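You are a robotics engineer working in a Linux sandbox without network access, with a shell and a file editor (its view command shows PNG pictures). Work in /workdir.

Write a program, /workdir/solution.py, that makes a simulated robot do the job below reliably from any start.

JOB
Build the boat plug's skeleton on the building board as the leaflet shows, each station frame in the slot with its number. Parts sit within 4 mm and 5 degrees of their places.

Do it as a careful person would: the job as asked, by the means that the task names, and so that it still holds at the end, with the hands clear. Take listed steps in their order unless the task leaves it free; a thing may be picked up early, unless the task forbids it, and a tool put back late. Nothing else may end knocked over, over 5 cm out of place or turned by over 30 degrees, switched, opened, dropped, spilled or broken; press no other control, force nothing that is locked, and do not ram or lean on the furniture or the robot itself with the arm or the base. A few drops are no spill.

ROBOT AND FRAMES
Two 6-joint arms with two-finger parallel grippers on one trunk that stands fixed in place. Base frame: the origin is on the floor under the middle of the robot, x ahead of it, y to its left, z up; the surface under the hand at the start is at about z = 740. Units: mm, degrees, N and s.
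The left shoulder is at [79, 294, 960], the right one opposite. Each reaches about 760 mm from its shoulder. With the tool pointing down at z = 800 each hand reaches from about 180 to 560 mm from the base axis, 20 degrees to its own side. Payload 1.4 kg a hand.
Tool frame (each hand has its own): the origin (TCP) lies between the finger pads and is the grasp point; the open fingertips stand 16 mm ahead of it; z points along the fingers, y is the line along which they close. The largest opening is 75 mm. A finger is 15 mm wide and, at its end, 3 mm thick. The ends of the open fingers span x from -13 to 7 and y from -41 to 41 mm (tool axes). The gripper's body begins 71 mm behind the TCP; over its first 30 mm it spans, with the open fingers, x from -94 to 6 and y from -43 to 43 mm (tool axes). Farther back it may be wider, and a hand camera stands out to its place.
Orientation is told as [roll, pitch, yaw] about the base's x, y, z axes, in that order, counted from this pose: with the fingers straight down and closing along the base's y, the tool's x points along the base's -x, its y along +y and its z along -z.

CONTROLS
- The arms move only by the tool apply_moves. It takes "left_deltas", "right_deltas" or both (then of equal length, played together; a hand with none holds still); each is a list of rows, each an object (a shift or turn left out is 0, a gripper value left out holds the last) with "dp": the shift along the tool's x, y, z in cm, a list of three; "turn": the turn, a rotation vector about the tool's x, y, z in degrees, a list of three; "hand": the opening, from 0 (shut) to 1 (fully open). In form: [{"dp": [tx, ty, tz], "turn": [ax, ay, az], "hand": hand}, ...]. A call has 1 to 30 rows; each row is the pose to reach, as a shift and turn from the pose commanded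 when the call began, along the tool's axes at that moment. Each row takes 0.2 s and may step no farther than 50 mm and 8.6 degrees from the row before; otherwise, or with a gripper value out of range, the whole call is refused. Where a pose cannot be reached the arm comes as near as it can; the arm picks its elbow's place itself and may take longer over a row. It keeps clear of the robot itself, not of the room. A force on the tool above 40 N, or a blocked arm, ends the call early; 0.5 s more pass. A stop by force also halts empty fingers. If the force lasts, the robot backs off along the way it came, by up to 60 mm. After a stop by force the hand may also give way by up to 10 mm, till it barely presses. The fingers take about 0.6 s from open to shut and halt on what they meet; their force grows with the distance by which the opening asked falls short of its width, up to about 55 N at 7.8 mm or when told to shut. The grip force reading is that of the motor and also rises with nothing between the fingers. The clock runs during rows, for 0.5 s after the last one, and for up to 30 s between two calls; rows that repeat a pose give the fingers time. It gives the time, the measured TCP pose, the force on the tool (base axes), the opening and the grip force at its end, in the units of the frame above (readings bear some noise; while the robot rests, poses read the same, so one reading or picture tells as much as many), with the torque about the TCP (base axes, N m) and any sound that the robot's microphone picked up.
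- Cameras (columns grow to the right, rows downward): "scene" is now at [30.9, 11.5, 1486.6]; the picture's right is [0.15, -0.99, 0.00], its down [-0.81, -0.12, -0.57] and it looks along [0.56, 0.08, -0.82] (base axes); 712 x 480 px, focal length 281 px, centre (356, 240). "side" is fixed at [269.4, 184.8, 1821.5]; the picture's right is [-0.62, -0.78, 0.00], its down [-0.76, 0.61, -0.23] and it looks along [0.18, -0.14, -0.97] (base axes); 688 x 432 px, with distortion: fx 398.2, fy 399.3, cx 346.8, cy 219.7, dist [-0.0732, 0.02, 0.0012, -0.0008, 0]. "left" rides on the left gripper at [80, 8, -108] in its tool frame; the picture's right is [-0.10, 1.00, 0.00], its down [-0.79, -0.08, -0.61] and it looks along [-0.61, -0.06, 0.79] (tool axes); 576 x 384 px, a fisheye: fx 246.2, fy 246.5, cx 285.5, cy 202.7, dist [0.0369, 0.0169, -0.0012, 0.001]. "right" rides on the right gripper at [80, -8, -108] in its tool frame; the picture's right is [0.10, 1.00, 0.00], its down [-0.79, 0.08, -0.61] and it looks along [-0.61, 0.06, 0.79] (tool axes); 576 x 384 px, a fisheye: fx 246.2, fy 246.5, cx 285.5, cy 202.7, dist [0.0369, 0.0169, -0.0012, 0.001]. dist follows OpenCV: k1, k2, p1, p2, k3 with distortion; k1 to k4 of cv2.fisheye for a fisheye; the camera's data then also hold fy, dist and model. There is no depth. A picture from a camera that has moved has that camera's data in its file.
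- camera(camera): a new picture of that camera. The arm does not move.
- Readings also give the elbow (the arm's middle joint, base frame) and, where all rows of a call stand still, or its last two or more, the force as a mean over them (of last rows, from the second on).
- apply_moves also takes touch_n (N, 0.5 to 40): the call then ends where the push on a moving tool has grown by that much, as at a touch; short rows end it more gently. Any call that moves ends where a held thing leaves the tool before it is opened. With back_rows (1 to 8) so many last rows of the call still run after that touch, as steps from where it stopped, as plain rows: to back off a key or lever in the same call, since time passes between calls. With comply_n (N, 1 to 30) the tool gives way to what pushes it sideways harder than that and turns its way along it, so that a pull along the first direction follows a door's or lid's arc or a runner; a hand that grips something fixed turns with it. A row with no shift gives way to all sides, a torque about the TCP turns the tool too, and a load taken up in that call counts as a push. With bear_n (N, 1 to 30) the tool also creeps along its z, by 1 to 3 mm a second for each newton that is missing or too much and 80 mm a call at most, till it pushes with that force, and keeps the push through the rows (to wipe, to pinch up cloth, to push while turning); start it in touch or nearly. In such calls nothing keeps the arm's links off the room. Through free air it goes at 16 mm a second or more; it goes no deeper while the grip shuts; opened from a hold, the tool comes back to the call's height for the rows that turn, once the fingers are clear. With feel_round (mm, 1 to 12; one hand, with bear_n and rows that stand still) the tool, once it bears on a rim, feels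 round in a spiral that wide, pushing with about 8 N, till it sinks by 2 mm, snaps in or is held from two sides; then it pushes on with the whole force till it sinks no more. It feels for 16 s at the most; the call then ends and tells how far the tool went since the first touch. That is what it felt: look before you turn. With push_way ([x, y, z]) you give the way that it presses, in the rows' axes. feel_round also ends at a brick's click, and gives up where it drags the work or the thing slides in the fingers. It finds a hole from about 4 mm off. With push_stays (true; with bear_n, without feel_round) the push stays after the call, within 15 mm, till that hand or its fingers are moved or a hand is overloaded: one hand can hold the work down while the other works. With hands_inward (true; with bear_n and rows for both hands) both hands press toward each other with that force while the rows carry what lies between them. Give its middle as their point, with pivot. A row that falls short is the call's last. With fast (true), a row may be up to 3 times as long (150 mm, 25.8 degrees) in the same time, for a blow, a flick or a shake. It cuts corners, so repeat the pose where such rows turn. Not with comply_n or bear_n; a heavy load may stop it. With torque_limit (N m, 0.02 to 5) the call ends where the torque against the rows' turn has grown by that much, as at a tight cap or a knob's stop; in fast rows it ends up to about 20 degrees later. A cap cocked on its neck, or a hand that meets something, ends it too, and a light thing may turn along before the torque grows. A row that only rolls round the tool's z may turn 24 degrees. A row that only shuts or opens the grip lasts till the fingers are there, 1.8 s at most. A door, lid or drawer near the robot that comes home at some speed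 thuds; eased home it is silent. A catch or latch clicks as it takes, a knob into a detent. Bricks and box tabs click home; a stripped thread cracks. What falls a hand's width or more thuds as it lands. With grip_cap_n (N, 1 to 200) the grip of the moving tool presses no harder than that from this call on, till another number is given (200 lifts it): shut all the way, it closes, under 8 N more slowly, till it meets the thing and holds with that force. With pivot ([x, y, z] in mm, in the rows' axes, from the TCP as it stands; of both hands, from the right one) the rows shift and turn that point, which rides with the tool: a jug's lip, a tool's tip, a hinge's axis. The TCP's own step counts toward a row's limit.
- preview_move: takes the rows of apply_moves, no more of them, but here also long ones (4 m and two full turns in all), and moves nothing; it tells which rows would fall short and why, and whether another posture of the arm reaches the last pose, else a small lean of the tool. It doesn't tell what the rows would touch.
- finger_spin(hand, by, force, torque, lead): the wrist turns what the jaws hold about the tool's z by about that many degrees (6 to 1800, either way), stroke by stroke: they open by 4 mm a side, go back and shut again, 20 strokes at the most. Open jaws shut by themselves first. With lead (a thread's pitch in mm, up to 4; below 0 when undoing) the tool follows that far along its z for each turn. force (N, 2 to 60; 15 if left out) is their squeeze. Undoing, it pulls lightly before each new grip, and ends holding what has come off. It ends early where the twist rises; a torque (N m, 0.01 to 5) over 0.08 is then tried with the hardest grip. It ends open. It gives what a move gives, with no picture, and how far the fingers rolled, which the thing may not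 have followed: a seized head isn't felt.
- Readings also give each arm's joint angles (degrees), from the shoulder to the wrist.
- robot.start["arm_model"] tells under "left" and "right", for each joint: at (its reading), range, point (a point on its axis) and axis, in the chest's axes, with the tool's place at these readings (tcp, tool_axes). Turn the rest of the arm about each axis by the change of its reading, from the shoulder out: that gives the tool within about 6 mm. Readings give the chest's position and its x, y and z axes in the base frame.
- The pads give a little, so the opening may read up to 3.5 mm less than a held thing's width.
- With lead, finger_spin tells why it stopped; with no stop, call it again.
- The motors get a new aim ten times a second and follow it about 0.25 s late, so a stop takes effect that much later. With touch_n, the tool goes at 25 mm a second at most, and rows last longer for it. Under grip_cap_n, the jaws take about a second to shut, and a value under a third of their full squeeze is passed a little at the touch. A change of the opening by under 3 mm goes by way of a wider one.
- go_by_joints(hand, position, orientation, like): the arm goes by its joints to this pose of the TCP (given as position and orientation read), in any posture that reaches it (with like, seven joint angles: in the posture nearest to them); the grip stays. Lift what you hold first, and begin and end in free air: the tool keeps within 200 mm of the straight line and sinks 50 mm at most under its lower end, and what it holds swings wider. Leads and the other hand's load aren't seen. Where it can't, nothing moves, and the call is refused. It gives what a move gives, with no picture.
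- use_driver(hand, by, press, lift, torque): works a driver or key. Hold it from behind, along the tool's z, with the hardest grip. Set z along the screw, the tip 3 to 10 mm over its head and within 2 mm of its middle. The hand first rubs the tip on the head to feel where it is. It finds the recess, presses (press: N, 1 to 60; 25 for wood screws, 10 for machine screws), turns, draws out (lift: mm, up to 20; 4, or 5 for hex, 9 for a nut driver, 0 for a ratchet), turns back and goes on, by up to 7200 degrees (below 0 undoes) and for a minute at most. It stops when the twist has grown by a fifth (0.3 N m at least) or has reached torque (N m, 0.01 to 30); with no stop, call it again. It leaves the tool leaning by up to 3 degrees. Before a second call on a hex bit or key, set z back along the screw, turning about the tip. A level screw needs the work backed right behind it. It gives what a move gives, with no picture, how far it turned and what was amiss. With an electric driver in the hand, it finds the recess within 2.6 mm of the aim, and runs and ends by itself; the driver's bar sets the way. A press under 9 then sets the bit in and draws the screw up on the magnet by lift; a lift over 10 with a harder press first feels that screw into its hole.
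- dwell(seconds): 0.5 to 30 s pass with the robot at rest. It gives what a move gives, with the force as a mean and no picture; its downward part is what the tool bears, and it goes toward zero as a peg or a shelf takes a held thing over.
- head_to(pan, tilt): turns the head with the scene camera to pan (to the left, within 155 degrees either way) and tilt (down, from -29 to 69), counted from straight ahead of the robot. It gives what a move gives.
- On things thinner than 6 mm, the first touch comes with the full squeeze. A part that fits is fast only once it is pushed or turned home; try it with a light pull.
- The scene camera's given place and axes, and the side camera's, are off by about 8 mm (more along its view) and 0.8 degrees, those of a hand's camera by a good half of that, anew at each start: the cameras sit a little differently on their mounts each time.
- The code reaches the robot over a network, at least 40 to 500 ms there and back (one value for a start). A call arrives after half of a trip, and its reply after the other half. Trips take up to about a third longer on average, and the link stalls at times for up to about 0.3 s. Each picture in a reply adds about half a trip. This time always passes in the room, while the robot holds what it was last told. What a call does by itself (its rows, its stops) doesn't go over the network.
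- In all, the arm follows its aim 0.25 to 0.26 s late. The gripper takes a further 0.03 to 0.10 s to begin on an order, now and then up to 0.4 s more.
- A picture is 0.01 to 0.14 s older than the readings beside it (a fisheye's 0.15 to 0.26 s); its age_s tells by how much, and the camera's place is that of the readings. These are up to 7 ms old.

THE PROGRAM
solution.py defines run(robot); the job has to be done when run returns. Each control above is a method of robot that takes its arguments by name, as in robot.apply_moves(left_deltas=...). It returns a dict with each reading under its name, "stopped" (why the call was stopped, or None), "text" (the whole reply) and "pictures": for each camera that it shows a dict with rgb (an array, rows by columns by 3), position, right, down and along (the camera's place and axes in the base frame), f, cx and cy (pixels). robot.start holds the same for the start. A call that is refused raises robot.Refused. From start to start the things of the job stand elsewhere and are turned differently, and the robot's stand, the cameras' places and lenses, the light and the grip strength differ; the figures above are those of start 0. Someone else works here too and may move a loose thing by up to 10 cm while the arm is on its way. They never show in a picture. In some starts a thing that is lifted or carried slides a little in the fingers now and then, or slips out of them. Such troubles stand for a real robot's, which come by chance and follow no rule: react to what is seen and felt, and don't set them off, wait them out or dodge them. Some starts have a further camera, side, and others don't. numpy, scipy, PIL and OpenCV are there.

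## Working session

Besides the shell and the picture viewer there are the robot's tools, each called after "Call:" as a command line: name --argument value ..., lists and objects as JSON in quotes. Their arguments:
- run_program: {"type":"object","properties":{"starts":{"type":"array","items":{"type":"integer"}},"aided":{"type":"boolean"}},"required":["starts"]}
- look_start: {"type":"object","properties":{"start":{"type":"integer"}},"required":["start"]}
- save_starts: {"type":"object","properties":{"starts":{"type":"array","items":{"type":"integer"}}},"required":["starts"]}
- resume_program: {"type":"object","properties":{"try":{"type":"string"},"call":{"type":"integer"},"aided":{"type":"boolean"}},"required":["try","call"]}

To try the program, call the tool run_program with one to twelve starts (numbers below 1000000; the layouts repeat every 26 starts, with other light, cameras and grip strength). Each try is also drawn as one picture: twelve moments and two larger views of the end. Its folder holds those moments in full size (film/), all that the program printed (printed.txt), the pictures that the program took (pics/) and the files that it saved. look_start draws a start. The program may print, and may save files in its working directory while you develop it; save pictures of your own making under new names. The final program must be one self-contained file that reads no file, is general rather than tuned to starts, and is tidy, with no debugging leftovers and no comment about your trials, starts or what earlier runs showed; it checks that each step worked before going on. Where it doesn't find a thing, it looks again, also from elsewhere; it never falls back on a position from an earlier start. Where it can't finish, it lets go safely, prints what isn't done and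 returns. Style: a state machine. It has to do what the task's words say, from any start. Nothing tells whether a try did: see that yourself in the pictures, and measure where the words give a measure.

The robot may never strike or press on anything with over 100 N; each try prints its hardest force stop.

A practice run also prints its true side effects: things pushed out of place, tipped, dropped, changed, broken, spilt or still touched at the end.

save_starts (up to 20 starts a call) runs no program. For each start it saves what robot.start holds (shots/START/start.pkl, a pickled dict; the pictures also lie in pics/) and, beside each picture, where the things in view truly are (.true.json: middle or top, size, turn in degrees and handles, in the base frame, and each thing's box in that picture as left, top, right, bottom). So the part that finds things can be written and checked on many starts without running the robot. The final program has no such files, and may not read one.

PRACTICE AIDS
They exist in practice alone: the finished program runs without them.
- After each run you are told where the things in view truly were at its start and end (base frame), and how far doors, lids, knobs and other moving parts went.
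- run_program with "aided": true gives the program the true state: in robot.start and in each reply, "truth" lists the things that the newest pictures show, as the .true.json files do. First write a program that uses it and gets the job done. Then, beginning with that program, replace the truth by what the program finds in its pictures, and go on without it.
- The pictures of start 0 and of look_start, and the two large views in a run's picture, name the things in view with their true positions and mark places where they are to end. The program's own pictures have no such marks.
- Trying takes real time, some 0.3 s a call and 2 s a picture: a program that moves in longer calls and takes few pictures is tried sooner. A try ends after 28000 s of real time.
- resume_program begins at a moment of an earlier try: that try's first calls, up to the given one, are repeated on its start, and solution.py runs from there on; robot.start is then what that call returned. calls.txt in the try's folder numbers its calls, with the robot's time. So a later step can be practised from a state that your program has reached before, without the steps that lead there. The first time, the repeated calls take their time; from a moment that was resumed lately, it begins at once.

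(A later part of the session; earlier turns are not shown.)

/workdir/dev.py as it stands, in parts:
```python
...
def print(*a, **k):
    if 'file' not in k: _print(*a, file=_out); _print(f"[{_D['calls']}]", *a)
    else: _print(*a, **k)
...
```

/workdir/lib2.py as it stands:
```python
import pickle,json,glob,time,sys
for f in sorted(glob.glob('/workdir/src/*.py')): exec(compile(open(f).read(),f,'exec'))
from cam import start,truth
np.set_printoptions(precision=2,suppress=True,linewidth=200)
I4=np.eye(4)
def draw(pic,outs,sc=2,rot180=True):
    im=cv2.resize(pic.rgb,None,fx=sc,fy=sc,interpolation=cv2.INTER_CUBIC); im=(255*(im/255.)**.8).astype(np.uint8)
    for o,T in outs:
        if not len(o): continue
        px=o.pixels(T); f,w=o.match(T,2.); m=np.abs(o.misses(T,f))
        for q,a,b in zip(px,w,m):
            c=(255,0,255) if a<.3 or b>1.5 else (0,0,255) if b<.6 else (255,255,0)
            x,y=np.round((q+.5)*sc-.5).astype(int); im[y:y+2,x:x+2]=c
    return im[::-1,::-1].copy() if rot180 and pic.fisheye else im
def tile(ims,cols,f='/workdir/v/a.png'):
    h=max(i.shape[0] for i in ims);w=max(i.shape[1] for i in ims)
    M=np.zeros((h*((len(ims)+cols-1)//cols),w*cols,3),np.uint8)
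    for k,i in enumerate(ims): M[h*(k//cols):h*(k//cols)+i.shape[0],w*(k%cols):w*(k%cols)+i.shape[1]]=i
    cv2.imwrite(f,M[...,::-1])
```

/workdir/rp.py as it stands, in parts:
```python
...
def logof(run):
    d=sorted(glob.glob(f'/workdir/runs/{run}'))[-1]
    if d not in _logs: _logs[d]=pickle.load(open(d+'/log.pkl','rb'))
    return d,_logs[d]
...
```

```bash
cd /workdir && cat src/i_bench.py
```

```text
# ---------------------------------------------------------------------------
# What is known of the table, and the views that keep it up to date
# ---------------------------------------------------------------------------

class Bench:
    """The things on the table. The board, as first seen, sets the frame for all the rest."""

    def __init__(self):
        self.parts = make_parts()
        self.frames = [part for part in self.parts if part.shape in FRAMES]
        self.steps = make_steps(self.parts)
        self.board, self.leaflet, self.area = None, None, None
        self.racks, self.unread_racks = [], []

    def things(self, *without):
        """All that has a known place, as (shape, pose)."""
        things = [(BOARD, self.board), (LEAFLET, self.leaflet), *((RACK, T) for T in self.racks),
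                  *((FULL_RACK, T) for T in self.unread_racks),
                  *((part.shape, part.pose) for part in self.parts if part not in without)]
        return [(shape, T) for shape, T in things if T is not None and shape not in without]

    def obstacles(self, *without):
        return Obstacles(self.things(*without))

    def skeleton(self):
        """The board with the parts that stand fast in it, in its own frame; and all the other things."""
        steps = [step for step in self.steps if step.filled and not step.filled.slender and not step.base]
        return ([(BOARD, SAME)] + [(step.filled.shape, step.place) for step in steps],
                self.things(BOARD, *(step.filled for step in steps)))

    def place(self, step):
        """A step's place in the board's frame."""
        return step.base.place @ step.place if step.base else step.place

    def goal(self, step):
        """Where a step's part has to go, given where its base truly sits."""
        return step.base.filled.pose @ step.place if step.base and step.base.filled else self.board @ self.place(step)

    def loose(self):
        """The parts that are neither in the skeleton nor in a rack."""
        return [part for part in self.parts if not part.seated and not part.slotted
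                and (part not in self.frames or len(self.racks) * len(RACK_SLOTS) == len(self.frames))]

    def neighbours(self, part):
        """The parts outside the skeleton that lie close by this one."""
        near = cKDTree(carry(part.pose, part.shape.cloud(5)))
        return [other for other in self.parts if other is not part and not other.seated and other.pose is not None
                and near.query(carry(other.pose, other.shape.cloud(5)))[0].min() < 40]

    def in_place(self, step, part):
        off = between(self.board @ self.place(step), part.pose)
        return np.linalg.norm(off[:3]) < 3.2 and np.linalg.norm(off[3:]) < 4

    def seat(self, part):
        """Counts a part as seated if it sits in an open place of its own; tells whether it does."""
        for step in self.steps:
            if part in step.choice and not step.filled and self.in_place(step, part):
                step.filled, part.seated, part.slotted, part.fallen = part, True, False, False
                break
        return part.seated

    def seats_near(self, part):
        seats = [self.board @ self.place(step) for step in self.steps if part in step.choice and not step.filled]
        return [T for T in seats if np.linalg.norm(carry(T - part.pose, part.shape.middle)) < 25]

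    def covered(self, step):
        """Whether other parts rest on this step's."""
        beneath = not step.filled.slender and not step.base
        return any(other.base is step or (beneath and other.filled.slender) for other in self.steps if other.filled)

    def likely_poses(self, part, views, around=None):
        """Where some views show the colour of a lost part: anywhere within reach, or around a point."""
        traces = [Traces(view, part.colour, self.things(part)) for view in views]
        low, high = np.c_[self.area + ((-30, -60), (70, 60)), (TABLE, TABLE + 150)]
        if around is not None:
            low, high = np.maximum(low, around - 60), np.minimum(high, around + 60)
        return likely_poses(part.shape, traces, low, high, np.maximum(self.obstacles(part).heights[..., 2], TABLE) + 50)

    def pinpoint(self, part, views, guesses):
        """The pose, near one of the guesses or turned over from it, that best lays the part on the views; or None."""
        shape, others, tried, results = part.shape, self.things(part), [], []
        turn = 2.5 if part.slender else 5
        for T in [half_turned(shape, T, axis) for T in guesses for axis in (0 * UP, *np.eye(3))]:
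            points = carry(T, shape.cloud(10))
            if len(tried) == 12 or any(tree.query(points)[0].max() < 6 for tree in tried):
                continue
            tried.append(cKDTree(carry(T, shape.cloud(3))))
            for size in (1, 0.5, 0.25):
                spread, scores = spread_at(spread_of(4, 4, 4, turn, 6, turn) * size ** 2, pose(-shape.middle)), []
                for view in views[::1 if size != 0.5 else -1]:
                    fit = view.fit([(shape, SAME)], T, spread, others)
                    if fit.score > 0.3:
                        T, spread = fit.place, np.linalg.inv((fit.stiffness + np.linalg.inv(fit.cov)) / 2)
                    scores.append((fit.score * fit.count, fit.count))
            found, count = np.sum(scores, 0)
            results.append((found / (count + 30), T))
        score, T = max(results, key=lambda r: r[0], default=(0, None))
        return T if score > 0.4 else None


class View:
    """A picture from a camera whose pose is known."""

    SPACING, GOOD_SCORE = 1.5, 0.5

    def __init__(self, bench, picture, camera):
        self.bench, self.picture, self.camera, self.placed = bench, picture, camera, False

    def foreground(self):
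        """What rides with the camera, as (shape, pose in the camera)."""
        return []

    def doubt(self, T):
        """The spread that the camera's own uncertainty adds to a pose."""
        return spread_of(1, 1, 1.5, 0.4, 0.4, 0.4)

    def fit(self, bodies, T, spread, others):
        """Fits bodies that lie about at T, among other things; also gives their pose on the table."""
        back = inv(self.camera)
        others = [(shape, back @ B) for shape, B in others] + self.foreground()
        fit = Fit(self.picture, bodies, back @ T, spread + self.doubt(T), others, back[:3, 2], self.SPACING)
        fit.place = self.camera @ fit.pose
        return fit

    def top_view(self, things):
        return TopView(self.picture, self.camera, things + [(shape, self.camera @ T) for shape, T in self.foreground()])

    def fit_part(self, part, T, spread):
        """Fits one part. A slender one is slid along its length if its ends are not where they should be."""
        fits = []
        for distance in sorted(range(-104, 105, 8), key=abs):
            fit = self.fit([(part.shape, SAME)], nudged(T, part.slide(distance)), spread, self.bench.things(part))
            backing = fit.backing(part.slide(1)) if part.slender and fit.score > 0.35 else 0
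            if not fits and not 0 < backing < 0.6:
                return fit
            fits.append((fit.score + 0.5 * backing - 0.1 * bool(distance) - abs(distance) / 1000, fit))
        return max(fits, key=lambda f: f[0])[1]

    def fit_standing(self, part, T, shift):
        return self.fit_part(part, T, table_spread(T, shift, shift * (0.5 if part.slender else 2.5)))

    def confirm(self, part):
        """The fit of a part about where it was last seen, or None if it is not there."""
        if part.fallen:
            fits = [self.fit_part(part, part.pose, spread_at(spread_of(1, 1, 1, 1, 1, 1), pose(-part.shape.middle)))]
        else:
            fits = [self.fit_standing(part, part.pose, 3)]
            if part.shape not in FRAMES and not (part.slender and fits[0].score > self.GOOD_SCORE):
                fits.append(self.fit_standing(part, half_turned(part.shape, part.pose), 3))
        fit = max(fits, key=lambda f: f.score * min(1, f.count / 25))
        return fit if fit.score > self.GOOD_SCORE - 0.15 * part.fallen and fit.count > 15 else None

    def seek(self, part, top_view):
        """The fit of a part wherever the picture shows it, or None."""
        fits = [(overlap, self.fit_standing(part, T, 4)) for overlap, T in top_view.candidates(part.shape, part.colour)]
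        fits = [(overlap + fit.score, fit) for overlap, fit in fits if fit.score > self.GOOD_SCORE and fit.count > 15]
        merit, fit = max(fits, key=lambda f: f[0], default=(0, None))
        return fit if merit > 1.1 else None

    def find(self, parts):
        """Brings the poses of the standing ones of these parts up to date; gives back those not shown."""
        missing = []
        for part in (part for part in parts if not part.fallen):
            fit = self.confirm(part) if part.pose is not None else None
            if fit:
                part.pose = put_down(part.shape, fit.place)
            else:
                missing.append(part)
        for part in sorted(missing, key=lambda p: -np.prod(np.sort(p.shape.high - p.shape.low)[1:])):
            fit = self.seek(part, self.top_view(self.bench.things(*missing)))
            if fit:
                part.pose = put_down(part.shape, fit.place)
                missing.remove(part)
        return missing


class HeadView(View):
    """A picture of the head's camera, placed by the board in it."""

    def __init__(self, bench, link):
        picture = link.picture("scene")
        super().__init__(bench, picture, picture.told)
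        poses = [bench.board] if bench.board is not None else [
            T for _, T in self.top_view([]).candidates(BOARD, "wood", most=2)]
        bodies, others = bench.skeleton()
        fits = [self.fit(bodies, T, table_spread(T, 12, 2), others) for T in poses]
        fit = max(fits, key=lambda f: f.score, default=None)
        if fit and fit.score > (0.8 if bench.board is None else 0.5):
            if bench.board is None:
                bench.board = levelled(fit.place)
            self.camera, self.placed = bench.board @ inv(fit.pose), True

    def doubt(self, T):
        if self.placed:
            return super().doubt(T)
        return spread_at(spread_of(5, 5, 9, 0.6, 0.6, 0.6), inv(self.camera) @ T)

    def find_leaflet(self):
        guess = self.bench.board @ pose((150, 0, 0))
        fit = self.fit([(LEAFLET, SAME)], guess, spread_of(40, 80, 1, 0.5, 0.5, 10), self.bench.things())
        self.bench.leaflet = levelled(fit.place) if fit.score > 0.3 else self.bench.board @ pose((100, 0, 0))

    def find_area(self):
        """The part of the table on which things may be stood: from its near edge to the board."""
        bench = self.bench
        x, y, _ = np.array([carry(T, shape.middle) for shape, T in bench.things(LEAFLET)]).T
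        near = self.top_view([]).near_edge(x.min()) + 15
        bench.area = np.array([(near, y.min() - 70), (bench.board[0, 3] + 60, y.max() + 70)])

    def find_racks(self):
        bench = self.bench
        bodies = [(RACK, SAME)] + [(FRAMES[1], slot) for slot in RACK_SLOTS]
        while len(bench.racks) + len(bench.unread_racks) < len(FRAMES) / len(RACK_SLOTS):
            fits = [self.fit(bodies, T, table_spread(T, 6, 10), bench.things())
                    for _, T in self.top_view(bench.things()).candidates(FULL_RACK, "wood")]
            fit = max(fits, key=lambda f: f.score, default=None)
            if fit is None or fit.score < 0.35:
                return False
            turn = 180 * round(yaw_of(inv(bench.board) @ fit.place) / 180)
            bench.unread_racks.append(nudged(levelled(fit.place), (0, 0, 0, 0, 0, turn)))
        return True


class HandView(View):
    """A picture of a hand's camera. What it shows of fixed things corrects the arm's calibration."""

    SPACING = 2.5

    def __init__(self, bench, arm, neighbour):
        self.arm, self.neighbour = arm, neighbour
        self.calibration, self.posture = arm.calibration, arm.posture
        self.width, self.beside = round(arm.width), neighbour.shapes()
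        self.calibration.arrive(self.posture)
        super().__init__(bench, arm.link.picture(arm.hand), self.calibration.camera(self.posture))

    def gripper(self):
        return [(shape, inv(self.calibration.mount())) for shape in gripper_shapes(self.width)]

    def foreground(self):
        shapes = self.gripper() + [(shape, inv(self.camera) @ T) for shape, T in self.beside]
        return shapes + ([(self.arm.load.shape, self.arm.held)] if self.arm.load else [])

    def sight(self, T):
        return lambda state: inv(self.calibration.camera(self.posture, state)) @ T

    def doubt(self, T):
        if self.placed:
            return spread_of(0.2, 0.2, 0.2, 0.1, 0.1, 0.1)
        return self.calibration.expect(self.sight(T))[2]

    def learn(self, sight, fit):
        self.calibration.learn(sight, fit)
        self.camera = self.calibration.camera(self.posture)

    def learn_from(self, fit):
        """Takes in the fit of a thing on the table; gives where the thing then lies."""
        self.learn(self.sight(self.camera @ fit.guess), fit)
        return self.camera @ fit.pose

    def sight_fingers(self):
        def sight(state):
            return inv(self.calibration.mount(state))

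        guess, _, spread = self.calibration.expect(sight)
        (fingers, _), body = self.gripper()
        fit = Fit(self.picture, [(fingers, SAME)], guess, spread, [body], self.camera[2, :3], 2)
        if fit.score > 0.4:
            self.learn(sight, fit)

    def sight_board(self, pressed=False):
        """Places the camera by the board. An arm that presses is bent, and learns nothing from it."""
        bench = self.bench
        bend = spread_at(spread_of(3, 3, 4, 0.7, 0.7, 0.7), inv(self.camera) @ bench.board) * pressed
        bodies, others = bench.skeleton()
        if self.neighbour.load:
            others.append((self.neighbour.load.shape, self.neighbour.load_pose))
        fit = self.fit(bodies, bench.board, bend, others)
        if fit.score < 0.5 or fit.count < 60:
            return False
        if pressed:
            self.camera, self.placed = bench.board @ inv(fit.pose), True
        else:
            self.learn_from(fit)
        return True

    def fit_load(self, held, spread):
        back = inv(self.camera)
        others = self.gripper() + [(shape, back @ T) for shape, T in self.bench.things()]
        return Fit(self.picture, [(self.arm.load.shape, SAME)], held, spread, others, back[:3, 2], 2)

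    def fit_slid_load(self):
        """The best fit of the load, however far it has slid or swung between the pads."""
        arm, fits = self.arm, []
        pad = arm.hold @ pose(PAD)
        for x, z, turn in itertools.product((-24, 0, 24), (0, 20, 42), (-35, 0, 35)):
            held = arm.held @ pad @ pose((x, 0, z), (0, turn, 0)) @ inv(pad)
            for size in (6, 6, 2):
                fit = self.fit_load(held, arm.slack(size, size))
                held = fit.pose
            fits.append(fit)
        return max(fits, key=lambda f: f.score * min(1, f.count / 80))

    def sight_load(self):
        """Measures how the load sits in the fingers; tells whether it is seen there.

        A flat part is seen edge-on, which tells little of its place between the pads: there the
        picture overrules what is known only if it plainly shows that the part has slid.
        """
        arm = self.arm
        fit = self.fit_load(arm.held, arm.slack(0.15, 0.1) if arm.load.flat else arm.slack(2, 1.5))
        if fit.score < 0.5:
            slid = self.fit_slid_load()
            fit = slid if slid.score > max(0.55, fit.score + 0.3) else fit
        if fit.score > 0.35:
            arm.held = fit.pose
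        return fit.score > 0.35

    def sight_cocked_load(self):
        """Measures a thick part that was taken askew; tells whether it has failed to turn square to the pads."""
        arm = self.arm
        askew = between(SAME, arm.grip.hold @ inv(arm.grip.entry))
        if arm.load.flat or np.abs(askew).max() < 1:
            return False
        spread = arm.slack(2, 1.5) + np.outer(askew, askew) / 25
        fits = [self.fit_load(nudged(arm.held, share * askew), spread) for share in (0, 0.5, 1)]
        arm.held = max(fits, key=lambda f: f.score).pose
        return abs(arm.hold[:3, 1] @ arm.grip.hold[:3, 1]) < math.cos(math.radians(3))

    def sight_neighbours_load(self, T, doubt=0.0):
        """The pose of the other arm's load, which should lie at T, give or take that arm's own doubt; or None."""
        arm = self.neighbour
        for shift, turn in ((3, 2.5), (8, 8)):
            fit = self.fit_part(arm.load, T, arm.slack(shift, turn) + doubt)
            if fit.score > 0.5:
                return fit.place
        return None

    def sight_seated(self, part, seat):
        """Measures where a part sits that has only the play of its seat; tells whether it is seen there."""
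        guess = nudged(seat, between(seat, part.pose) * (0, part.slender, 0, 0, 0, 0))
        spread = spread_of(0.6, 1.5, 0.7, 0.3, 2, 0.3) if part.slender else spread_of(0.7, 1.5, 0.8, 1.5, 1.5, 1.5)
        fit = self.fit([(part.shape, SAME)], guess, spread, self.bench.things(part))
        seen = fit.score > 0.45 and fit.count > 20
        if seen:
            part.pose = fit.place
        return seen

    def read_rack(self, rack):
        """Tells the frames in a rack apart by their outlines."""
        bench = self.bench
        others = [(shape, T) for shape, T in bench.things() if T is not rack]
        bodies = [(RACK, SAME)] + [(FRAMES[1], slot) for slot in RACK_SLOTS]
        place = levelled(self.fit(bodies, rack, table_spread(rack, 2, 1), others).place)
        unknown = [part for part in bench.frames if part.pose is None and not part.seated]
        shapes = [FRAMES[1]] * len(RACK_SLOTS)
        for _ in range(2):
            standing = [(shape, place @ slot) for shape, slot in zip(shapes, RACK_SLOTS)]
            scores = np.array([[self.fit([(part.shape, SAME)], T, table_spread(T, 1, 0.5),
                                         others + [(RACK, place)] + standing[:n] + standing[n + 1:]).score
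                                for part in unknown] for n, (_, T) in enumerate(standing)])
            slots, chosen = linear_sum_assignment(scores, maximize=True)
            shapes = [unknown[k].shape for k in chosen]
        if scores[slots, chosen].min() < 0.5:
            return False
        for slot, k in zip(RACK_SLOTS, chosen):
            unknown[k].pose, unknown[k].slotted = place @ slot, True
        bench.racks.append(place)
        bench.unread_racks = [T for T in bench.unread_racks if T is not rack]
        return True
```

```bash
cd /workdir && cat src/f_find.py; cat rp.py; cat h14.py; cat h28.py; cat xd.py xd1.py
```

```text
# ---------------------------------------------------------------------------
# Finding things on the table by colour and silhouette
# ---------------------------------------------------------------------------

CELL = 2.0
GRID_CORNER, GRID_SIZE = np.array([-20.0, -800.0]), (500, 800)
GRID = np.dstack([np.moveaxis(np.indices(GRID_SIZE), 0, -1) * CELL + GRID_CORNER, np.full(GRID_SIZE, TABLE)])
HUES = {"wood": (-7, 32, 0.14), "mahogany": (-23.5, -9, 0.22), "red": (-50, -23.5, 0.22),
        "green": (88, 150, 0.17), "blue": (165, 205, 0.25)}


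def coloured(tones, colour):
    """Where tones, counted from those of the table, are of a colour. Wood is either pine or brown."""
    light, warm, green = np.moveaxis(tones, -1, 0)
    low, high, least = HUES.get(colour, HUES["wood"])
    hue = (np.degrees(np.arctan2(green, warm)) + 90) % 360 - 90
    least = np.where(light > 0.25, 0.6 * least, least - 0.1 * np.minimum(light, 0))
    mask = (np.hypot(warm, green) > least) & (hue > low) & (hue < high)
    return mask if colour in HUES else mask & ((warm - 2.5 * green > 0.34) == (colour == "brown"))


def murky(tones):
    """Where tones are too dark and grey to tell anything: the robot's own body, or deep shadow."""
    return (tones[..., 0] < -0.6) & (np.linalg.norm(tones[..., 1:], axis=-1) < 0.25)


def cells(points):
    index = np.round((points[..., :2] - GRID_CORNER) / CELL).astype(int)
    return np.clip(index[..., 0], 0, GRID_SIZE[0] - 1), np.clip(index[..., 1], 0, GRID_SIZE[1] - 1)


def grown(image, radius):
    return cv2.dilate(image, np.ones((2 * int(radius / CELL) + 1,) * 2, np.uint8))


def resting(shape, x, y, yaw):
    """The pose of a shape that stands on the table with its middle over (x, y)."""
    middle = rot([0, 0, yaw]) @ shape.middle
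    return pose((x - middle[0], y - middle[1], TABLE), (0, 0, yaw))


def put_down(shape, T):
    """The pose nearest to T in which the shape stands on the table."""
    return resting(shape, *carry(T, shape.middle)[:2], yaw_of(T))


def half_turned(shape, T, axis=UP):
    return T @ pose(shape.middle, 180 * axis) @ pose(-shape.middle)


class TopView:
    """A picture redrawn on the plane of the table, without the known things in it."""

    def __init__(self, picture, camera, known=()):
        self.eye = camera[:3, 3]
        points = carry(inv(camera), GRID)
        self.tones = cv2.remap(picture.tones, picture.project(points).astype(np.float32), None, cv2.INTER_LINEAR)
        hidden = np.zeros(GRID_SIZE, np.uint8)
        for shape, T in known:
            self.paint(hidden, shape, T)
        self.seen = picture.shows(points, 2) & (grown(hidden, 4) == 0)
        sample = self.tones[self.seen & (np.abs(GRID[..., 0] - 470) < 230) & (np.abs(GRID[..., 1]) < 580)]
        self.table_tones = TABLE_TONES
        if len(sample) > 100:
            sample = sample[sample[:, 0] > np.percentile(sample[:, 0], 75) - 0.7]
            self.table_tones = np.median(sample[sample[:, 1] < np.percentile(sample[:, 1], 70)], 0)
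        self.tones -= self.table_tones
        self.seen &= ~murky(self.tones)

    def paint(self, mask, shape, T, corner=(0, 0)):
        V = carry(T, shape.vertices)
        spots = self.eye + (V - self.eye) * (self.eye[2] - TABLE) / np.maximum(self.eye[2] - V[:, 2:], 10)
        spots = np.round(8 * ((spots[:, :2] - GRID_CORNER) / CELL - corner)[:, ::-1]).astype(np.int32)
        facing = ((shape.anchors - carry(inv(T), self.eye)) * shape.normals).sum(1) < 0
        for triangle in spots[shape.triangles[facing[shape.triangles[:, 3]], :3]]:
            cv2.fillConvexPoly(mask, triangle, 1, shift=3)
        return mask

    def near_edge(self, start):
        """The x at which the table ends, going toward the robot from `start`; at most 80 mm from there."""
        profile = np.median(self.tones[:, np.abs(GRID[0, :, 1]) < 500], 1)
        change, x = np.linalg.norm((profile[6:] - profile[:-6]) * (1, 2, 2), axis=1), GRID[3:-3, 0, 0]
        edges = x[(change > 0.25) & (x < start) & (x > start - 80)]
        return edges.max() if len(edges) else start - 15

    def blobs(self, colour, least):
        mask = (self.seen & coloured(self.tones, colour)).astype(np.uint8)
        mask = cv2.morphologyEx(mask, cv2.MORPH_CLOSE, np.ones((3, 3), np.uint8))
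        count, labels, stats, _ = cv2.connectedComponentsWithStats(mask)
        return [np.argwhere(labels == n) for n in range(1, count) if stats[n, 4] * CELL ** 2 >= least]

    def candidates(self, shape, colour, most=4):
        """Poses of the shape on the table that explain a blob of its colour: (overlap, pose), best first."""
        span = shape.high - shape.low
        size = np.sort(span)
        found = []
        for blob in self.blobs(colour, 0.3 * size[0] * size[2] * min(1, 20 / size[0])):
            middle = blob.mean(0)
            spreads, axes = np.linalg.eigh(np.cov(blob.T))
            if not 0.06 * size[2] < CELL * math.sqrt(spreads[1]) < size[2]:
                continue
            corner = np.maximum(blob.min(0) - int(size[2] / 3), 0)
            seen = self.seen[tuple(slice(a, b) for a, b in zip(corner, blob.max(0) + int(size[2] / 3)))]
            wanted = np.zeros(seen.shape, bool)
            wanted[tuple((blob - corner).T)] = True
            lengthwise = math.degrees(math.atan2(axes[1, 1], axes[0, 1]))
            for turn in range(0, 360, 180 if size[2] > 250 else 20):
                yaw = lengthwise + turn - 90 * (span[1] > span[0])
                spot = GRID_CORNER + CELL * middle
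                spot += (self.eye[:2] - spot) * span[2] / 2 / (self.eye[2] - TABLE)
                for _ in range(3):
                    T = resting(shape, *spot, yaw)
                    drawn = (self.paint(np.zeros(seen.shape, np.uint8), shape, T, corner) > 0) & (seen | wanted)
                    if not drawn.any():
                        break
                    spot = spot + 0.85 * CELL * (middle - corner - np.argwhere(drawn).mean(0))
                found.append(((drawn & wanted).sum() / (drawn | wanted).sum(), T))
        return [f for f in sorted(found, key=lambda f: -f[0])[:most] if f[0] > 0.35]


class Traces:
    """A view's vote on where a lost part is: for its colour where nothing known has it, against other colours."""

    def __init__(self, view, colour, things):
        self.picture, self.back = view.picture, inv(view.camera)
        rows, columns = np.indices(self.picture.rgb.shape[:2])[:, ::2, ::2]
        rays = self.picture.rays(np.stack([columns, rows], -1))
        scene = [(shape, self.back @ T) for shape, T in things] + view.foreground()
        depth, expected = cast(rays.reshape(-1, 3), scene, self.back[:3, 2])
        self.depth, expected = depth.reshape(rows.shape), expected.reshape(rays.shape) - TABLE_TONES
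        printed = (self.depth < 1e5) & (np.linalg.norm(expected[..., 1:], axis=-1) < 0.15)
        known = cv2.dilate((coloured(expected, colour) | printed).astype(np.uint8), np.ones((3, 3), np.uint8))
        tones = cv2.GaussianBlur(self.picture.tones, (0, 0), 0.8)[::2, ::2] - view.top_view(things).table_tones
        self.votes = np.where(coloured(tones, colour), 1.0 - known, murky(tones) - 1.0) * self.picture.shows(rays, 2)

    def at(self, points):
        """The votes at points in the camera; none where a known thing stands before them."""
        column, row = np.moveaxis(np.round(self.picture.project(points) / 2).astype(int), -1, 0)
        pixel = np.clip(row, 0, self.votes.shape[0] - 1), np.clip(column, 0, self.votes.shape[1] - 1)
        return self.votes[pixel] * (np.linalg.norm(points, axis=-1) < self.depth[pixel] + 6) * (points[..., 2] > 10)

    def support(self, shape, poses):
        """The votes within the shape's silhouette, at each of the poses."""
        points, normals = shape.patches()
        poses = self.back @ poses
        points, normals = carry(poses, points), normals @ np.swapaxes(poses[:, :3, :3], 1, 2)
        return (self.at(points) * np.maximum(-(unit(points) * normals).sum(-1), 0)).mean(1)


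def likely_poses(shape, traces, low, high, ceiling):
    """Poses, in any attitude, that get the most votes within a box and under the height map `ceiling`.

    They are random tries, bettered by shrinking steps.
    """
    random = np.random.default_rng(0)

    def placed(middles, turns):
        poses = pose(np.clip(middles, low, high), turns) @ pose(-shape.middle)
        lowest = (poses[:, 2, :3] @ shape.vertices.T).min(1) + poses[:, 2, 3]
        return shifted(poses, UP * np.maximum(TABLE - lowest, 0)[:, None])

    def votes(poses):
        points = carry(poses, shape.patches()[0][::4])
        borne = points[..., 2].mean(1) < ceiling[cells(points)].max(1)
        return borne * sum(trace.support(shape, poses) for trace in traces)

    spots = random.uniform(low, high, (200000, 3))
    spots = spots[spots[:, 2] < ceiling[cells(spots)]]
    spots = spots[np.argsort(-sum(trace.at(carry(trace.back, spots)) for trace in traces))[:200]]
    tilts = Rotation.from_rotvec(random.normal(0, 0.25, (4000, 3))).as_matrix()
    sides_up = random.choice(Rotation.create_group("O").as_matrix(), 4000)
    turns = about(2, random.uniform(0, 360, 4000)) @ tilts @ sides_up
    poses = placed(random.choice(spots, 4000), turns)
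    merits, size = votes(poses), np.linalg.norm(shape.high - shape.low)
    for step, count in zip(np.geomspace(0.25, 0.02, 36), np.geomspace(120, 16, 36).astype(int)):
        poses = poses[np.argsort(-merits)[:count]]
        steps = random.normal(0, step, (12, count, 6)) * (random.random((12, count, 6)) < 0.5)
        steps[0] = 0
        turns = Rotation.from_rotvec(1.5 * steps[..., 3:].reshape(-1, 3)).as_matrix().reshape(12, count, 3, 3)
        tries = poses @ pose(shape.middle + 0.4 * size * steps[..., :3], turns)
        tries = placed(tries[..., :3, 3].reshape(-1, 3), tries[..., :3, :3].reshape(-1, 3, 3))
        merits = votes(tries).reshape(12, count)
        poses, merits = tries.reshape(12, count, 4, 4)[merits.argmax(0), np.arange(count)], merits.max(0)
    return [poses[n] for n in np.argsort(-merits) if merits[n] > max(0.7 * merits.max(), 0.03)]


def table_spread(T, shift, yaw, lift=0.3, tilt=0.3):
    """The spread, along T's own axes, of a thing that rests on something level."""
    axes = np.kron(np.eye(2), T[:3, :3].T)
    return axes @ spread_of(shift, shift, lift, tilt, tilt, yaw) @ axes.T


def spread_at(spread, T):
    """The spread of a frame, told for the pose T that rides in it."""
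    J = np.array([between(T, nudged(np.eye(4), 0.01 * e) @ T) for e in np.eye(6)]).T / 0.01
    return J @ spread @ J.T


def levelled(T, height=TABLE):
    return pose((T[0, 3], T[1, 3], height), (0, 0, yaw_of(T)))


from lib2 import *
import io
_src=open('/workdir/dev.py').read()
exec(_src[_src.index('def _globals'):_src.index('_out = io')])
_logs={}
def logof(run):
    d=sorted(glob.glob(f'/workdir/runs/{run}'))[-1]
    if d not in _logs: _logs[d]=pickle.load(open(d+'/log.pkl','rb'))
    return d,_logs[d]
class Fake:
    def __init__(s,e,d): s.readings=e['read']; s.e,s.d=e,d
    def picture(s,cam): return Picture(dict(s.e['pic'],rgb=cv2.imread(f"{s.d}/p{s.e['call']:04d}.png")[...,::-1].copy()))
_mp=make_parts; make_parts=functools.lru_cache(None)(_mp)
def load(run,call):
    d,(log,_)=logof(run); e=[e for e in log if e['call']==call][0]
    b=restore(e['snap'],Fake(e,d))
    if not hasattr(b,'watcher'): b.watcher=[a for a in b.arms.values() if a is not b.arm][0]
    return b
def view(run,call):
    b=load(run,call); cam=b.link.e['cam']
    return b,(HeadView(b.bench,b.link) if cam=='scene' else b.view() if cam==b.arm.hand else HandView(b.bench,b.watcher,b.arm))
def calls(run): return [(e['call'],e['cam']) for e in logof(run)[1][0]]
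FITS=[]
_fi=Fit.__init__
def _f(self,*a,**k): _fi(self,*a,**k); FITS.append(self)
Fit.__init__=_f
def crop(pic,fit,sc=3,pad=25,outs=None):
    px=fit.outline.pixels(fit.pose); im=draw(pic,outs or [(fit.outline,fit.pose)],sc,False)
    lo=np.maximum(px.min(0)-pad,0)*sc; hi=(px.max(0)+pad)*sc
    im=im[int(lo[1]):int(hi[1]),int(lo[0]):int(hi[0])]
    return im[::-1,::-1] if pic.fisheye else im
def sd(f): return np.sqrt(np.diag(f.cov))
exec(open('rp.py').read())
import time
def _desc(T):
    e = Rotation.from_matrix(T[:3, :3] @ DOWN).as_euler('xyz', degrees=True); return f'{T[:3, 3].round().astype(int)}{e.round().astype(int)}'
for run,call in (('024_start4',207),('024_start11',545),('024_start22',685)):
    d,(log,snaps)=logof(run)
    k=[k for k in snaps if k[1]=='choose' and k[0]==call][-1]
    e=[e for e in log if e['call']<=call][-1]
    b=restore(snaps[k],Fake(e,d))
    part=[p for p in b.step.choice if not p.seated and p.pose is not None and p.fallen][0]
    t=time.time(); P=b.planner(part); p=P.plan()
    print(run,part.name,carry(part.pose,part.shape.middle).round(),part.pose[2,:3].round(2),'board',b.bench.board[:3,3].round(),p and (p.cost,p.hand),round(time.time()-t,1))
    b.searched=b.reviewed=True; b.leads=[]
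    try: b.choose(); p=b.plan; print('   CHOOSE',p.part.name,p.hand,p.cost,p.final,p.grip.opening,_desc(p.part.pose@p.grip.entry),_desc(p.target@p.grip.hold))
    except Setback as s: print('   ',s,[o.name for o in b.bench.neighbours(part)],[bool(b.planner(part,o).plan()) for o in b.bench.neighbours(part)])
    for name,g in (('grips',part.grips),('spare',part.spare_grips)):
        for h in SIDES:
            c=P.calibrations[h]; tools=part.pose@g.entry
            r=reach_costs(c,part,part.pose,tools); ok=np.isfinite(r)
            tk=P.taking(h,g,part.pose)
            print('  ',name,h,len(r),'reach',ok.sum(),'room',np.isfinite(tk).sum())
    e2=[e for e in log if e['call']<=call and e['cam']!='scene'][-4:]
    cv2.imwrite(f'v/{run}.png',np.hstack([cv2.imread(f"{d}/p{e['call']:04d}.png")[::-1,::-1] for e in e2[:3]]))
cv2.imwrite('v/a.png',np.vstack([cv2.imread(f'v/{r}.png') for r in ('024_start4','024_start11','024_start22')]))
exec(open('rp.py').read())
import re
def test(run,name,call):
    d,(log,snaps)=logof(run)
    cs=[e['call'] for e in log if e['call']<=call]
    k0=max(k[0] for k in snaps if k[1]=='search' and k[0]<call)
    vs=[]
    for c in cs:
        if c>k0:
            b,v=view(run,c)
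            if isinstance(v,HandView): v.sight_board()
            vs.append(v)
    part=[p for p in b.bench.parts if p.name==name and p.pose is None][0]
    t=time.time(); P=b.bench.likely_poses(part,vs)
    tr=[(t['centre']) for e in log if k0<e['call']<=call for t in e['truth'] if t['name'][:4]=={'stringer':'curv','keel batten':'keel','fin':'keel','rudder':'rudd'}.get(name,'')][-2:]
    print(run,name,len(P),[carry(T,part.shape.middle).round() for T in P[:1]],tr,round(time.time()-t,1))
test('030_start43','stringer',457)
for d in sorted(glob.glob('runs/030*'))[:12]:
    L=open(d+'/dev.txt').read().split('\n'); st=None
    for l in L:
        m=re.match(r'\[(\d+)\] t=\d+ (\w+)',l)
        if m: st=m[2]
        m=re.match(r'\s+p(\d+)',l)
        if m: c=int(m[1])
        m=re.match(r'\s+likely ([a-z 0-9]+?) (\d+) \[(.*)',l)
        if m and st=='search' and '43' not in d:
            print('  was',m[3][8:36],end=' '); 
            try: test(d[5:],m[1],c)
            except Exception as e: print('err',e)
    _logs.clear()

MOST_SETBACKS = 12
_carry = Builder.carry
def _dropping_carry(self):
    if 'drops' not in _D:
        rng = _D['rng'] = np.random.default_rng(int(abs(sum(self.bench.board[:2, 3])) * 1000) + SEED)
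        _D['drops'] = [] if RESUME else list(rng.choice(DROPPABLE, DROP_COUNT, replace=False))
        print('DROPS', _D['drops'])
    plan, arm = self.plan, self.arm
    if plan.part.name in _D['drops']:
        _D['drops'].remove(plan.part.name)
        posture = arm.calibration.joints(shifted(plan.target, UP * (plan.part.depth + 12)) @ arm.hold)[0]
        P = arm.route(posture, self.bench.obstacles(), None, self.bench.board[0, 3] - LANES)
        k = max(1, int(_D['rng'].uniform(0, 0.92) ** 2 * len(P)))
        if k > 8: arm.play(P[:k - 8])
        P = P[max(k - 8, 0):k + 2]; k = min(k, 8)
        steps = [between(forward(arm.side, arm.aim), T) for T in forward(arm.side, np.array(P))]
        rows = [{"dp": (s[:3] / 10).tolist(), "turn": s[3:].tolist()} for s in steps]
        rows[k - 1]['hand'] = min(1., (arm.width + 6) / 75)
        self.link.call('apply_moves', **{arm.hand + '_deltas': rows}); arm.aim = P[-1]
        arm.set_opening(0)
        raise Setback(f'DROPPED {plan.part.name} left the tool')
    return _carry(self)
Builder.carry = _dropping_carry
SEED, DROP_COUNT = 2, 3
DROPPABLE = ['bow block', 'stern block', 'frame 1', 'frame 2', 'frame 3', 'frame 4', 'frame 5', 'frame 6', 'stringer', 'keel batten', 'rudder', 'fin']
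```

```bash
cd /workdir && for s in 79 83 80; do echo == $s; grep -n "Setback\|DROP" runs/032_start$s/dev.txt | head -8; done; python3 - <<'E'
exec(open('rp.py').read())
for run in ('032_start79','032_start83','032_start80'):
    d,(log,snaps)=logof(run)
    print(run,[k for k in snaps if k[1] in('choose','examine')][-14:])
E
```

```text
== 79
31:Setback: the bow block is not where it was.
51:DROPS [np.str_('stringer'), np.str_('rudder'), np.str_('frame 5')]
294:Setback: DROPPED frame 5 left the tool.
433:Setback: DROPPED stringer left the tool.
518:Setback: no grip reaches the stringer.
539:Setback: no grip reaches the stringer.
565:Setback: no grip reaches the stringer.
591:Setback: no grip reaches the stringer.
== 83
36:DROPS [np.str_('stringer'), np.str_('frame 2'), np.str_('bow block')]
37:Setback: DROPPED bow block left the tool.
73:Setback: no grip reaches the bow block.
92:Setback: no grip reaches the bow block.
111:Setback: no grip reaches the bow block.
130:Setback: no grip reaches the bow block.
149:Setback: no grip reaches the bow block.
168:Setback: no grip reaches the bow block.
== 80
36:DROPS [np.str_('bow block'), np.str_('keel batten'), np.str_('frame 4')]
37:Setback: DROPPED bow block left the tool.
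73:Setback: the bow block is not to be seen.
109:Setback: the bow block is not to be seen.
145:Setback: the bow block is not to be seen.
181:Setback: the bow block is not to be seen.
217:Setback: the bow block is not to be seen.
253:Setback: the bow block is not to be seen.
032_start79 [(561, 'choose'), (563, 'choose'), (569, 'choose'), (569, 'examine'), (579, 'choose'), (581, 'choose'), (587, 'choose'), (587, 'examine'), (597, 'choose'), (599, 'choose'), (605, 'choose'), (605, 'examine'), (616, 'choose'), (618, 'choose')]
032_start83 [(192, 'examine'), (202, 'choose'), (208, 'choose'), (208, 'examine'), (218, 'choose'), (224, 'choose'), (224, 'examine'), (234, 'choose'), (240, 'choose'), (240, 'examine'), (250, 'choose'), (256, 'choose'), (256, 'examine'), (266, 'choose')]
032_start80 [(400, 'examine'), (413, 'choose'), (419, 'choose'), (440, 'choose'), (440, 'examine'), (454, 'choose'), (461, 'choose'), (482, 'choose'), (482, 'examine'), (496, 'choose'), (503, 'choose'), (524, 'choose'), (524, 'examine'), (538, 'choose')]
```

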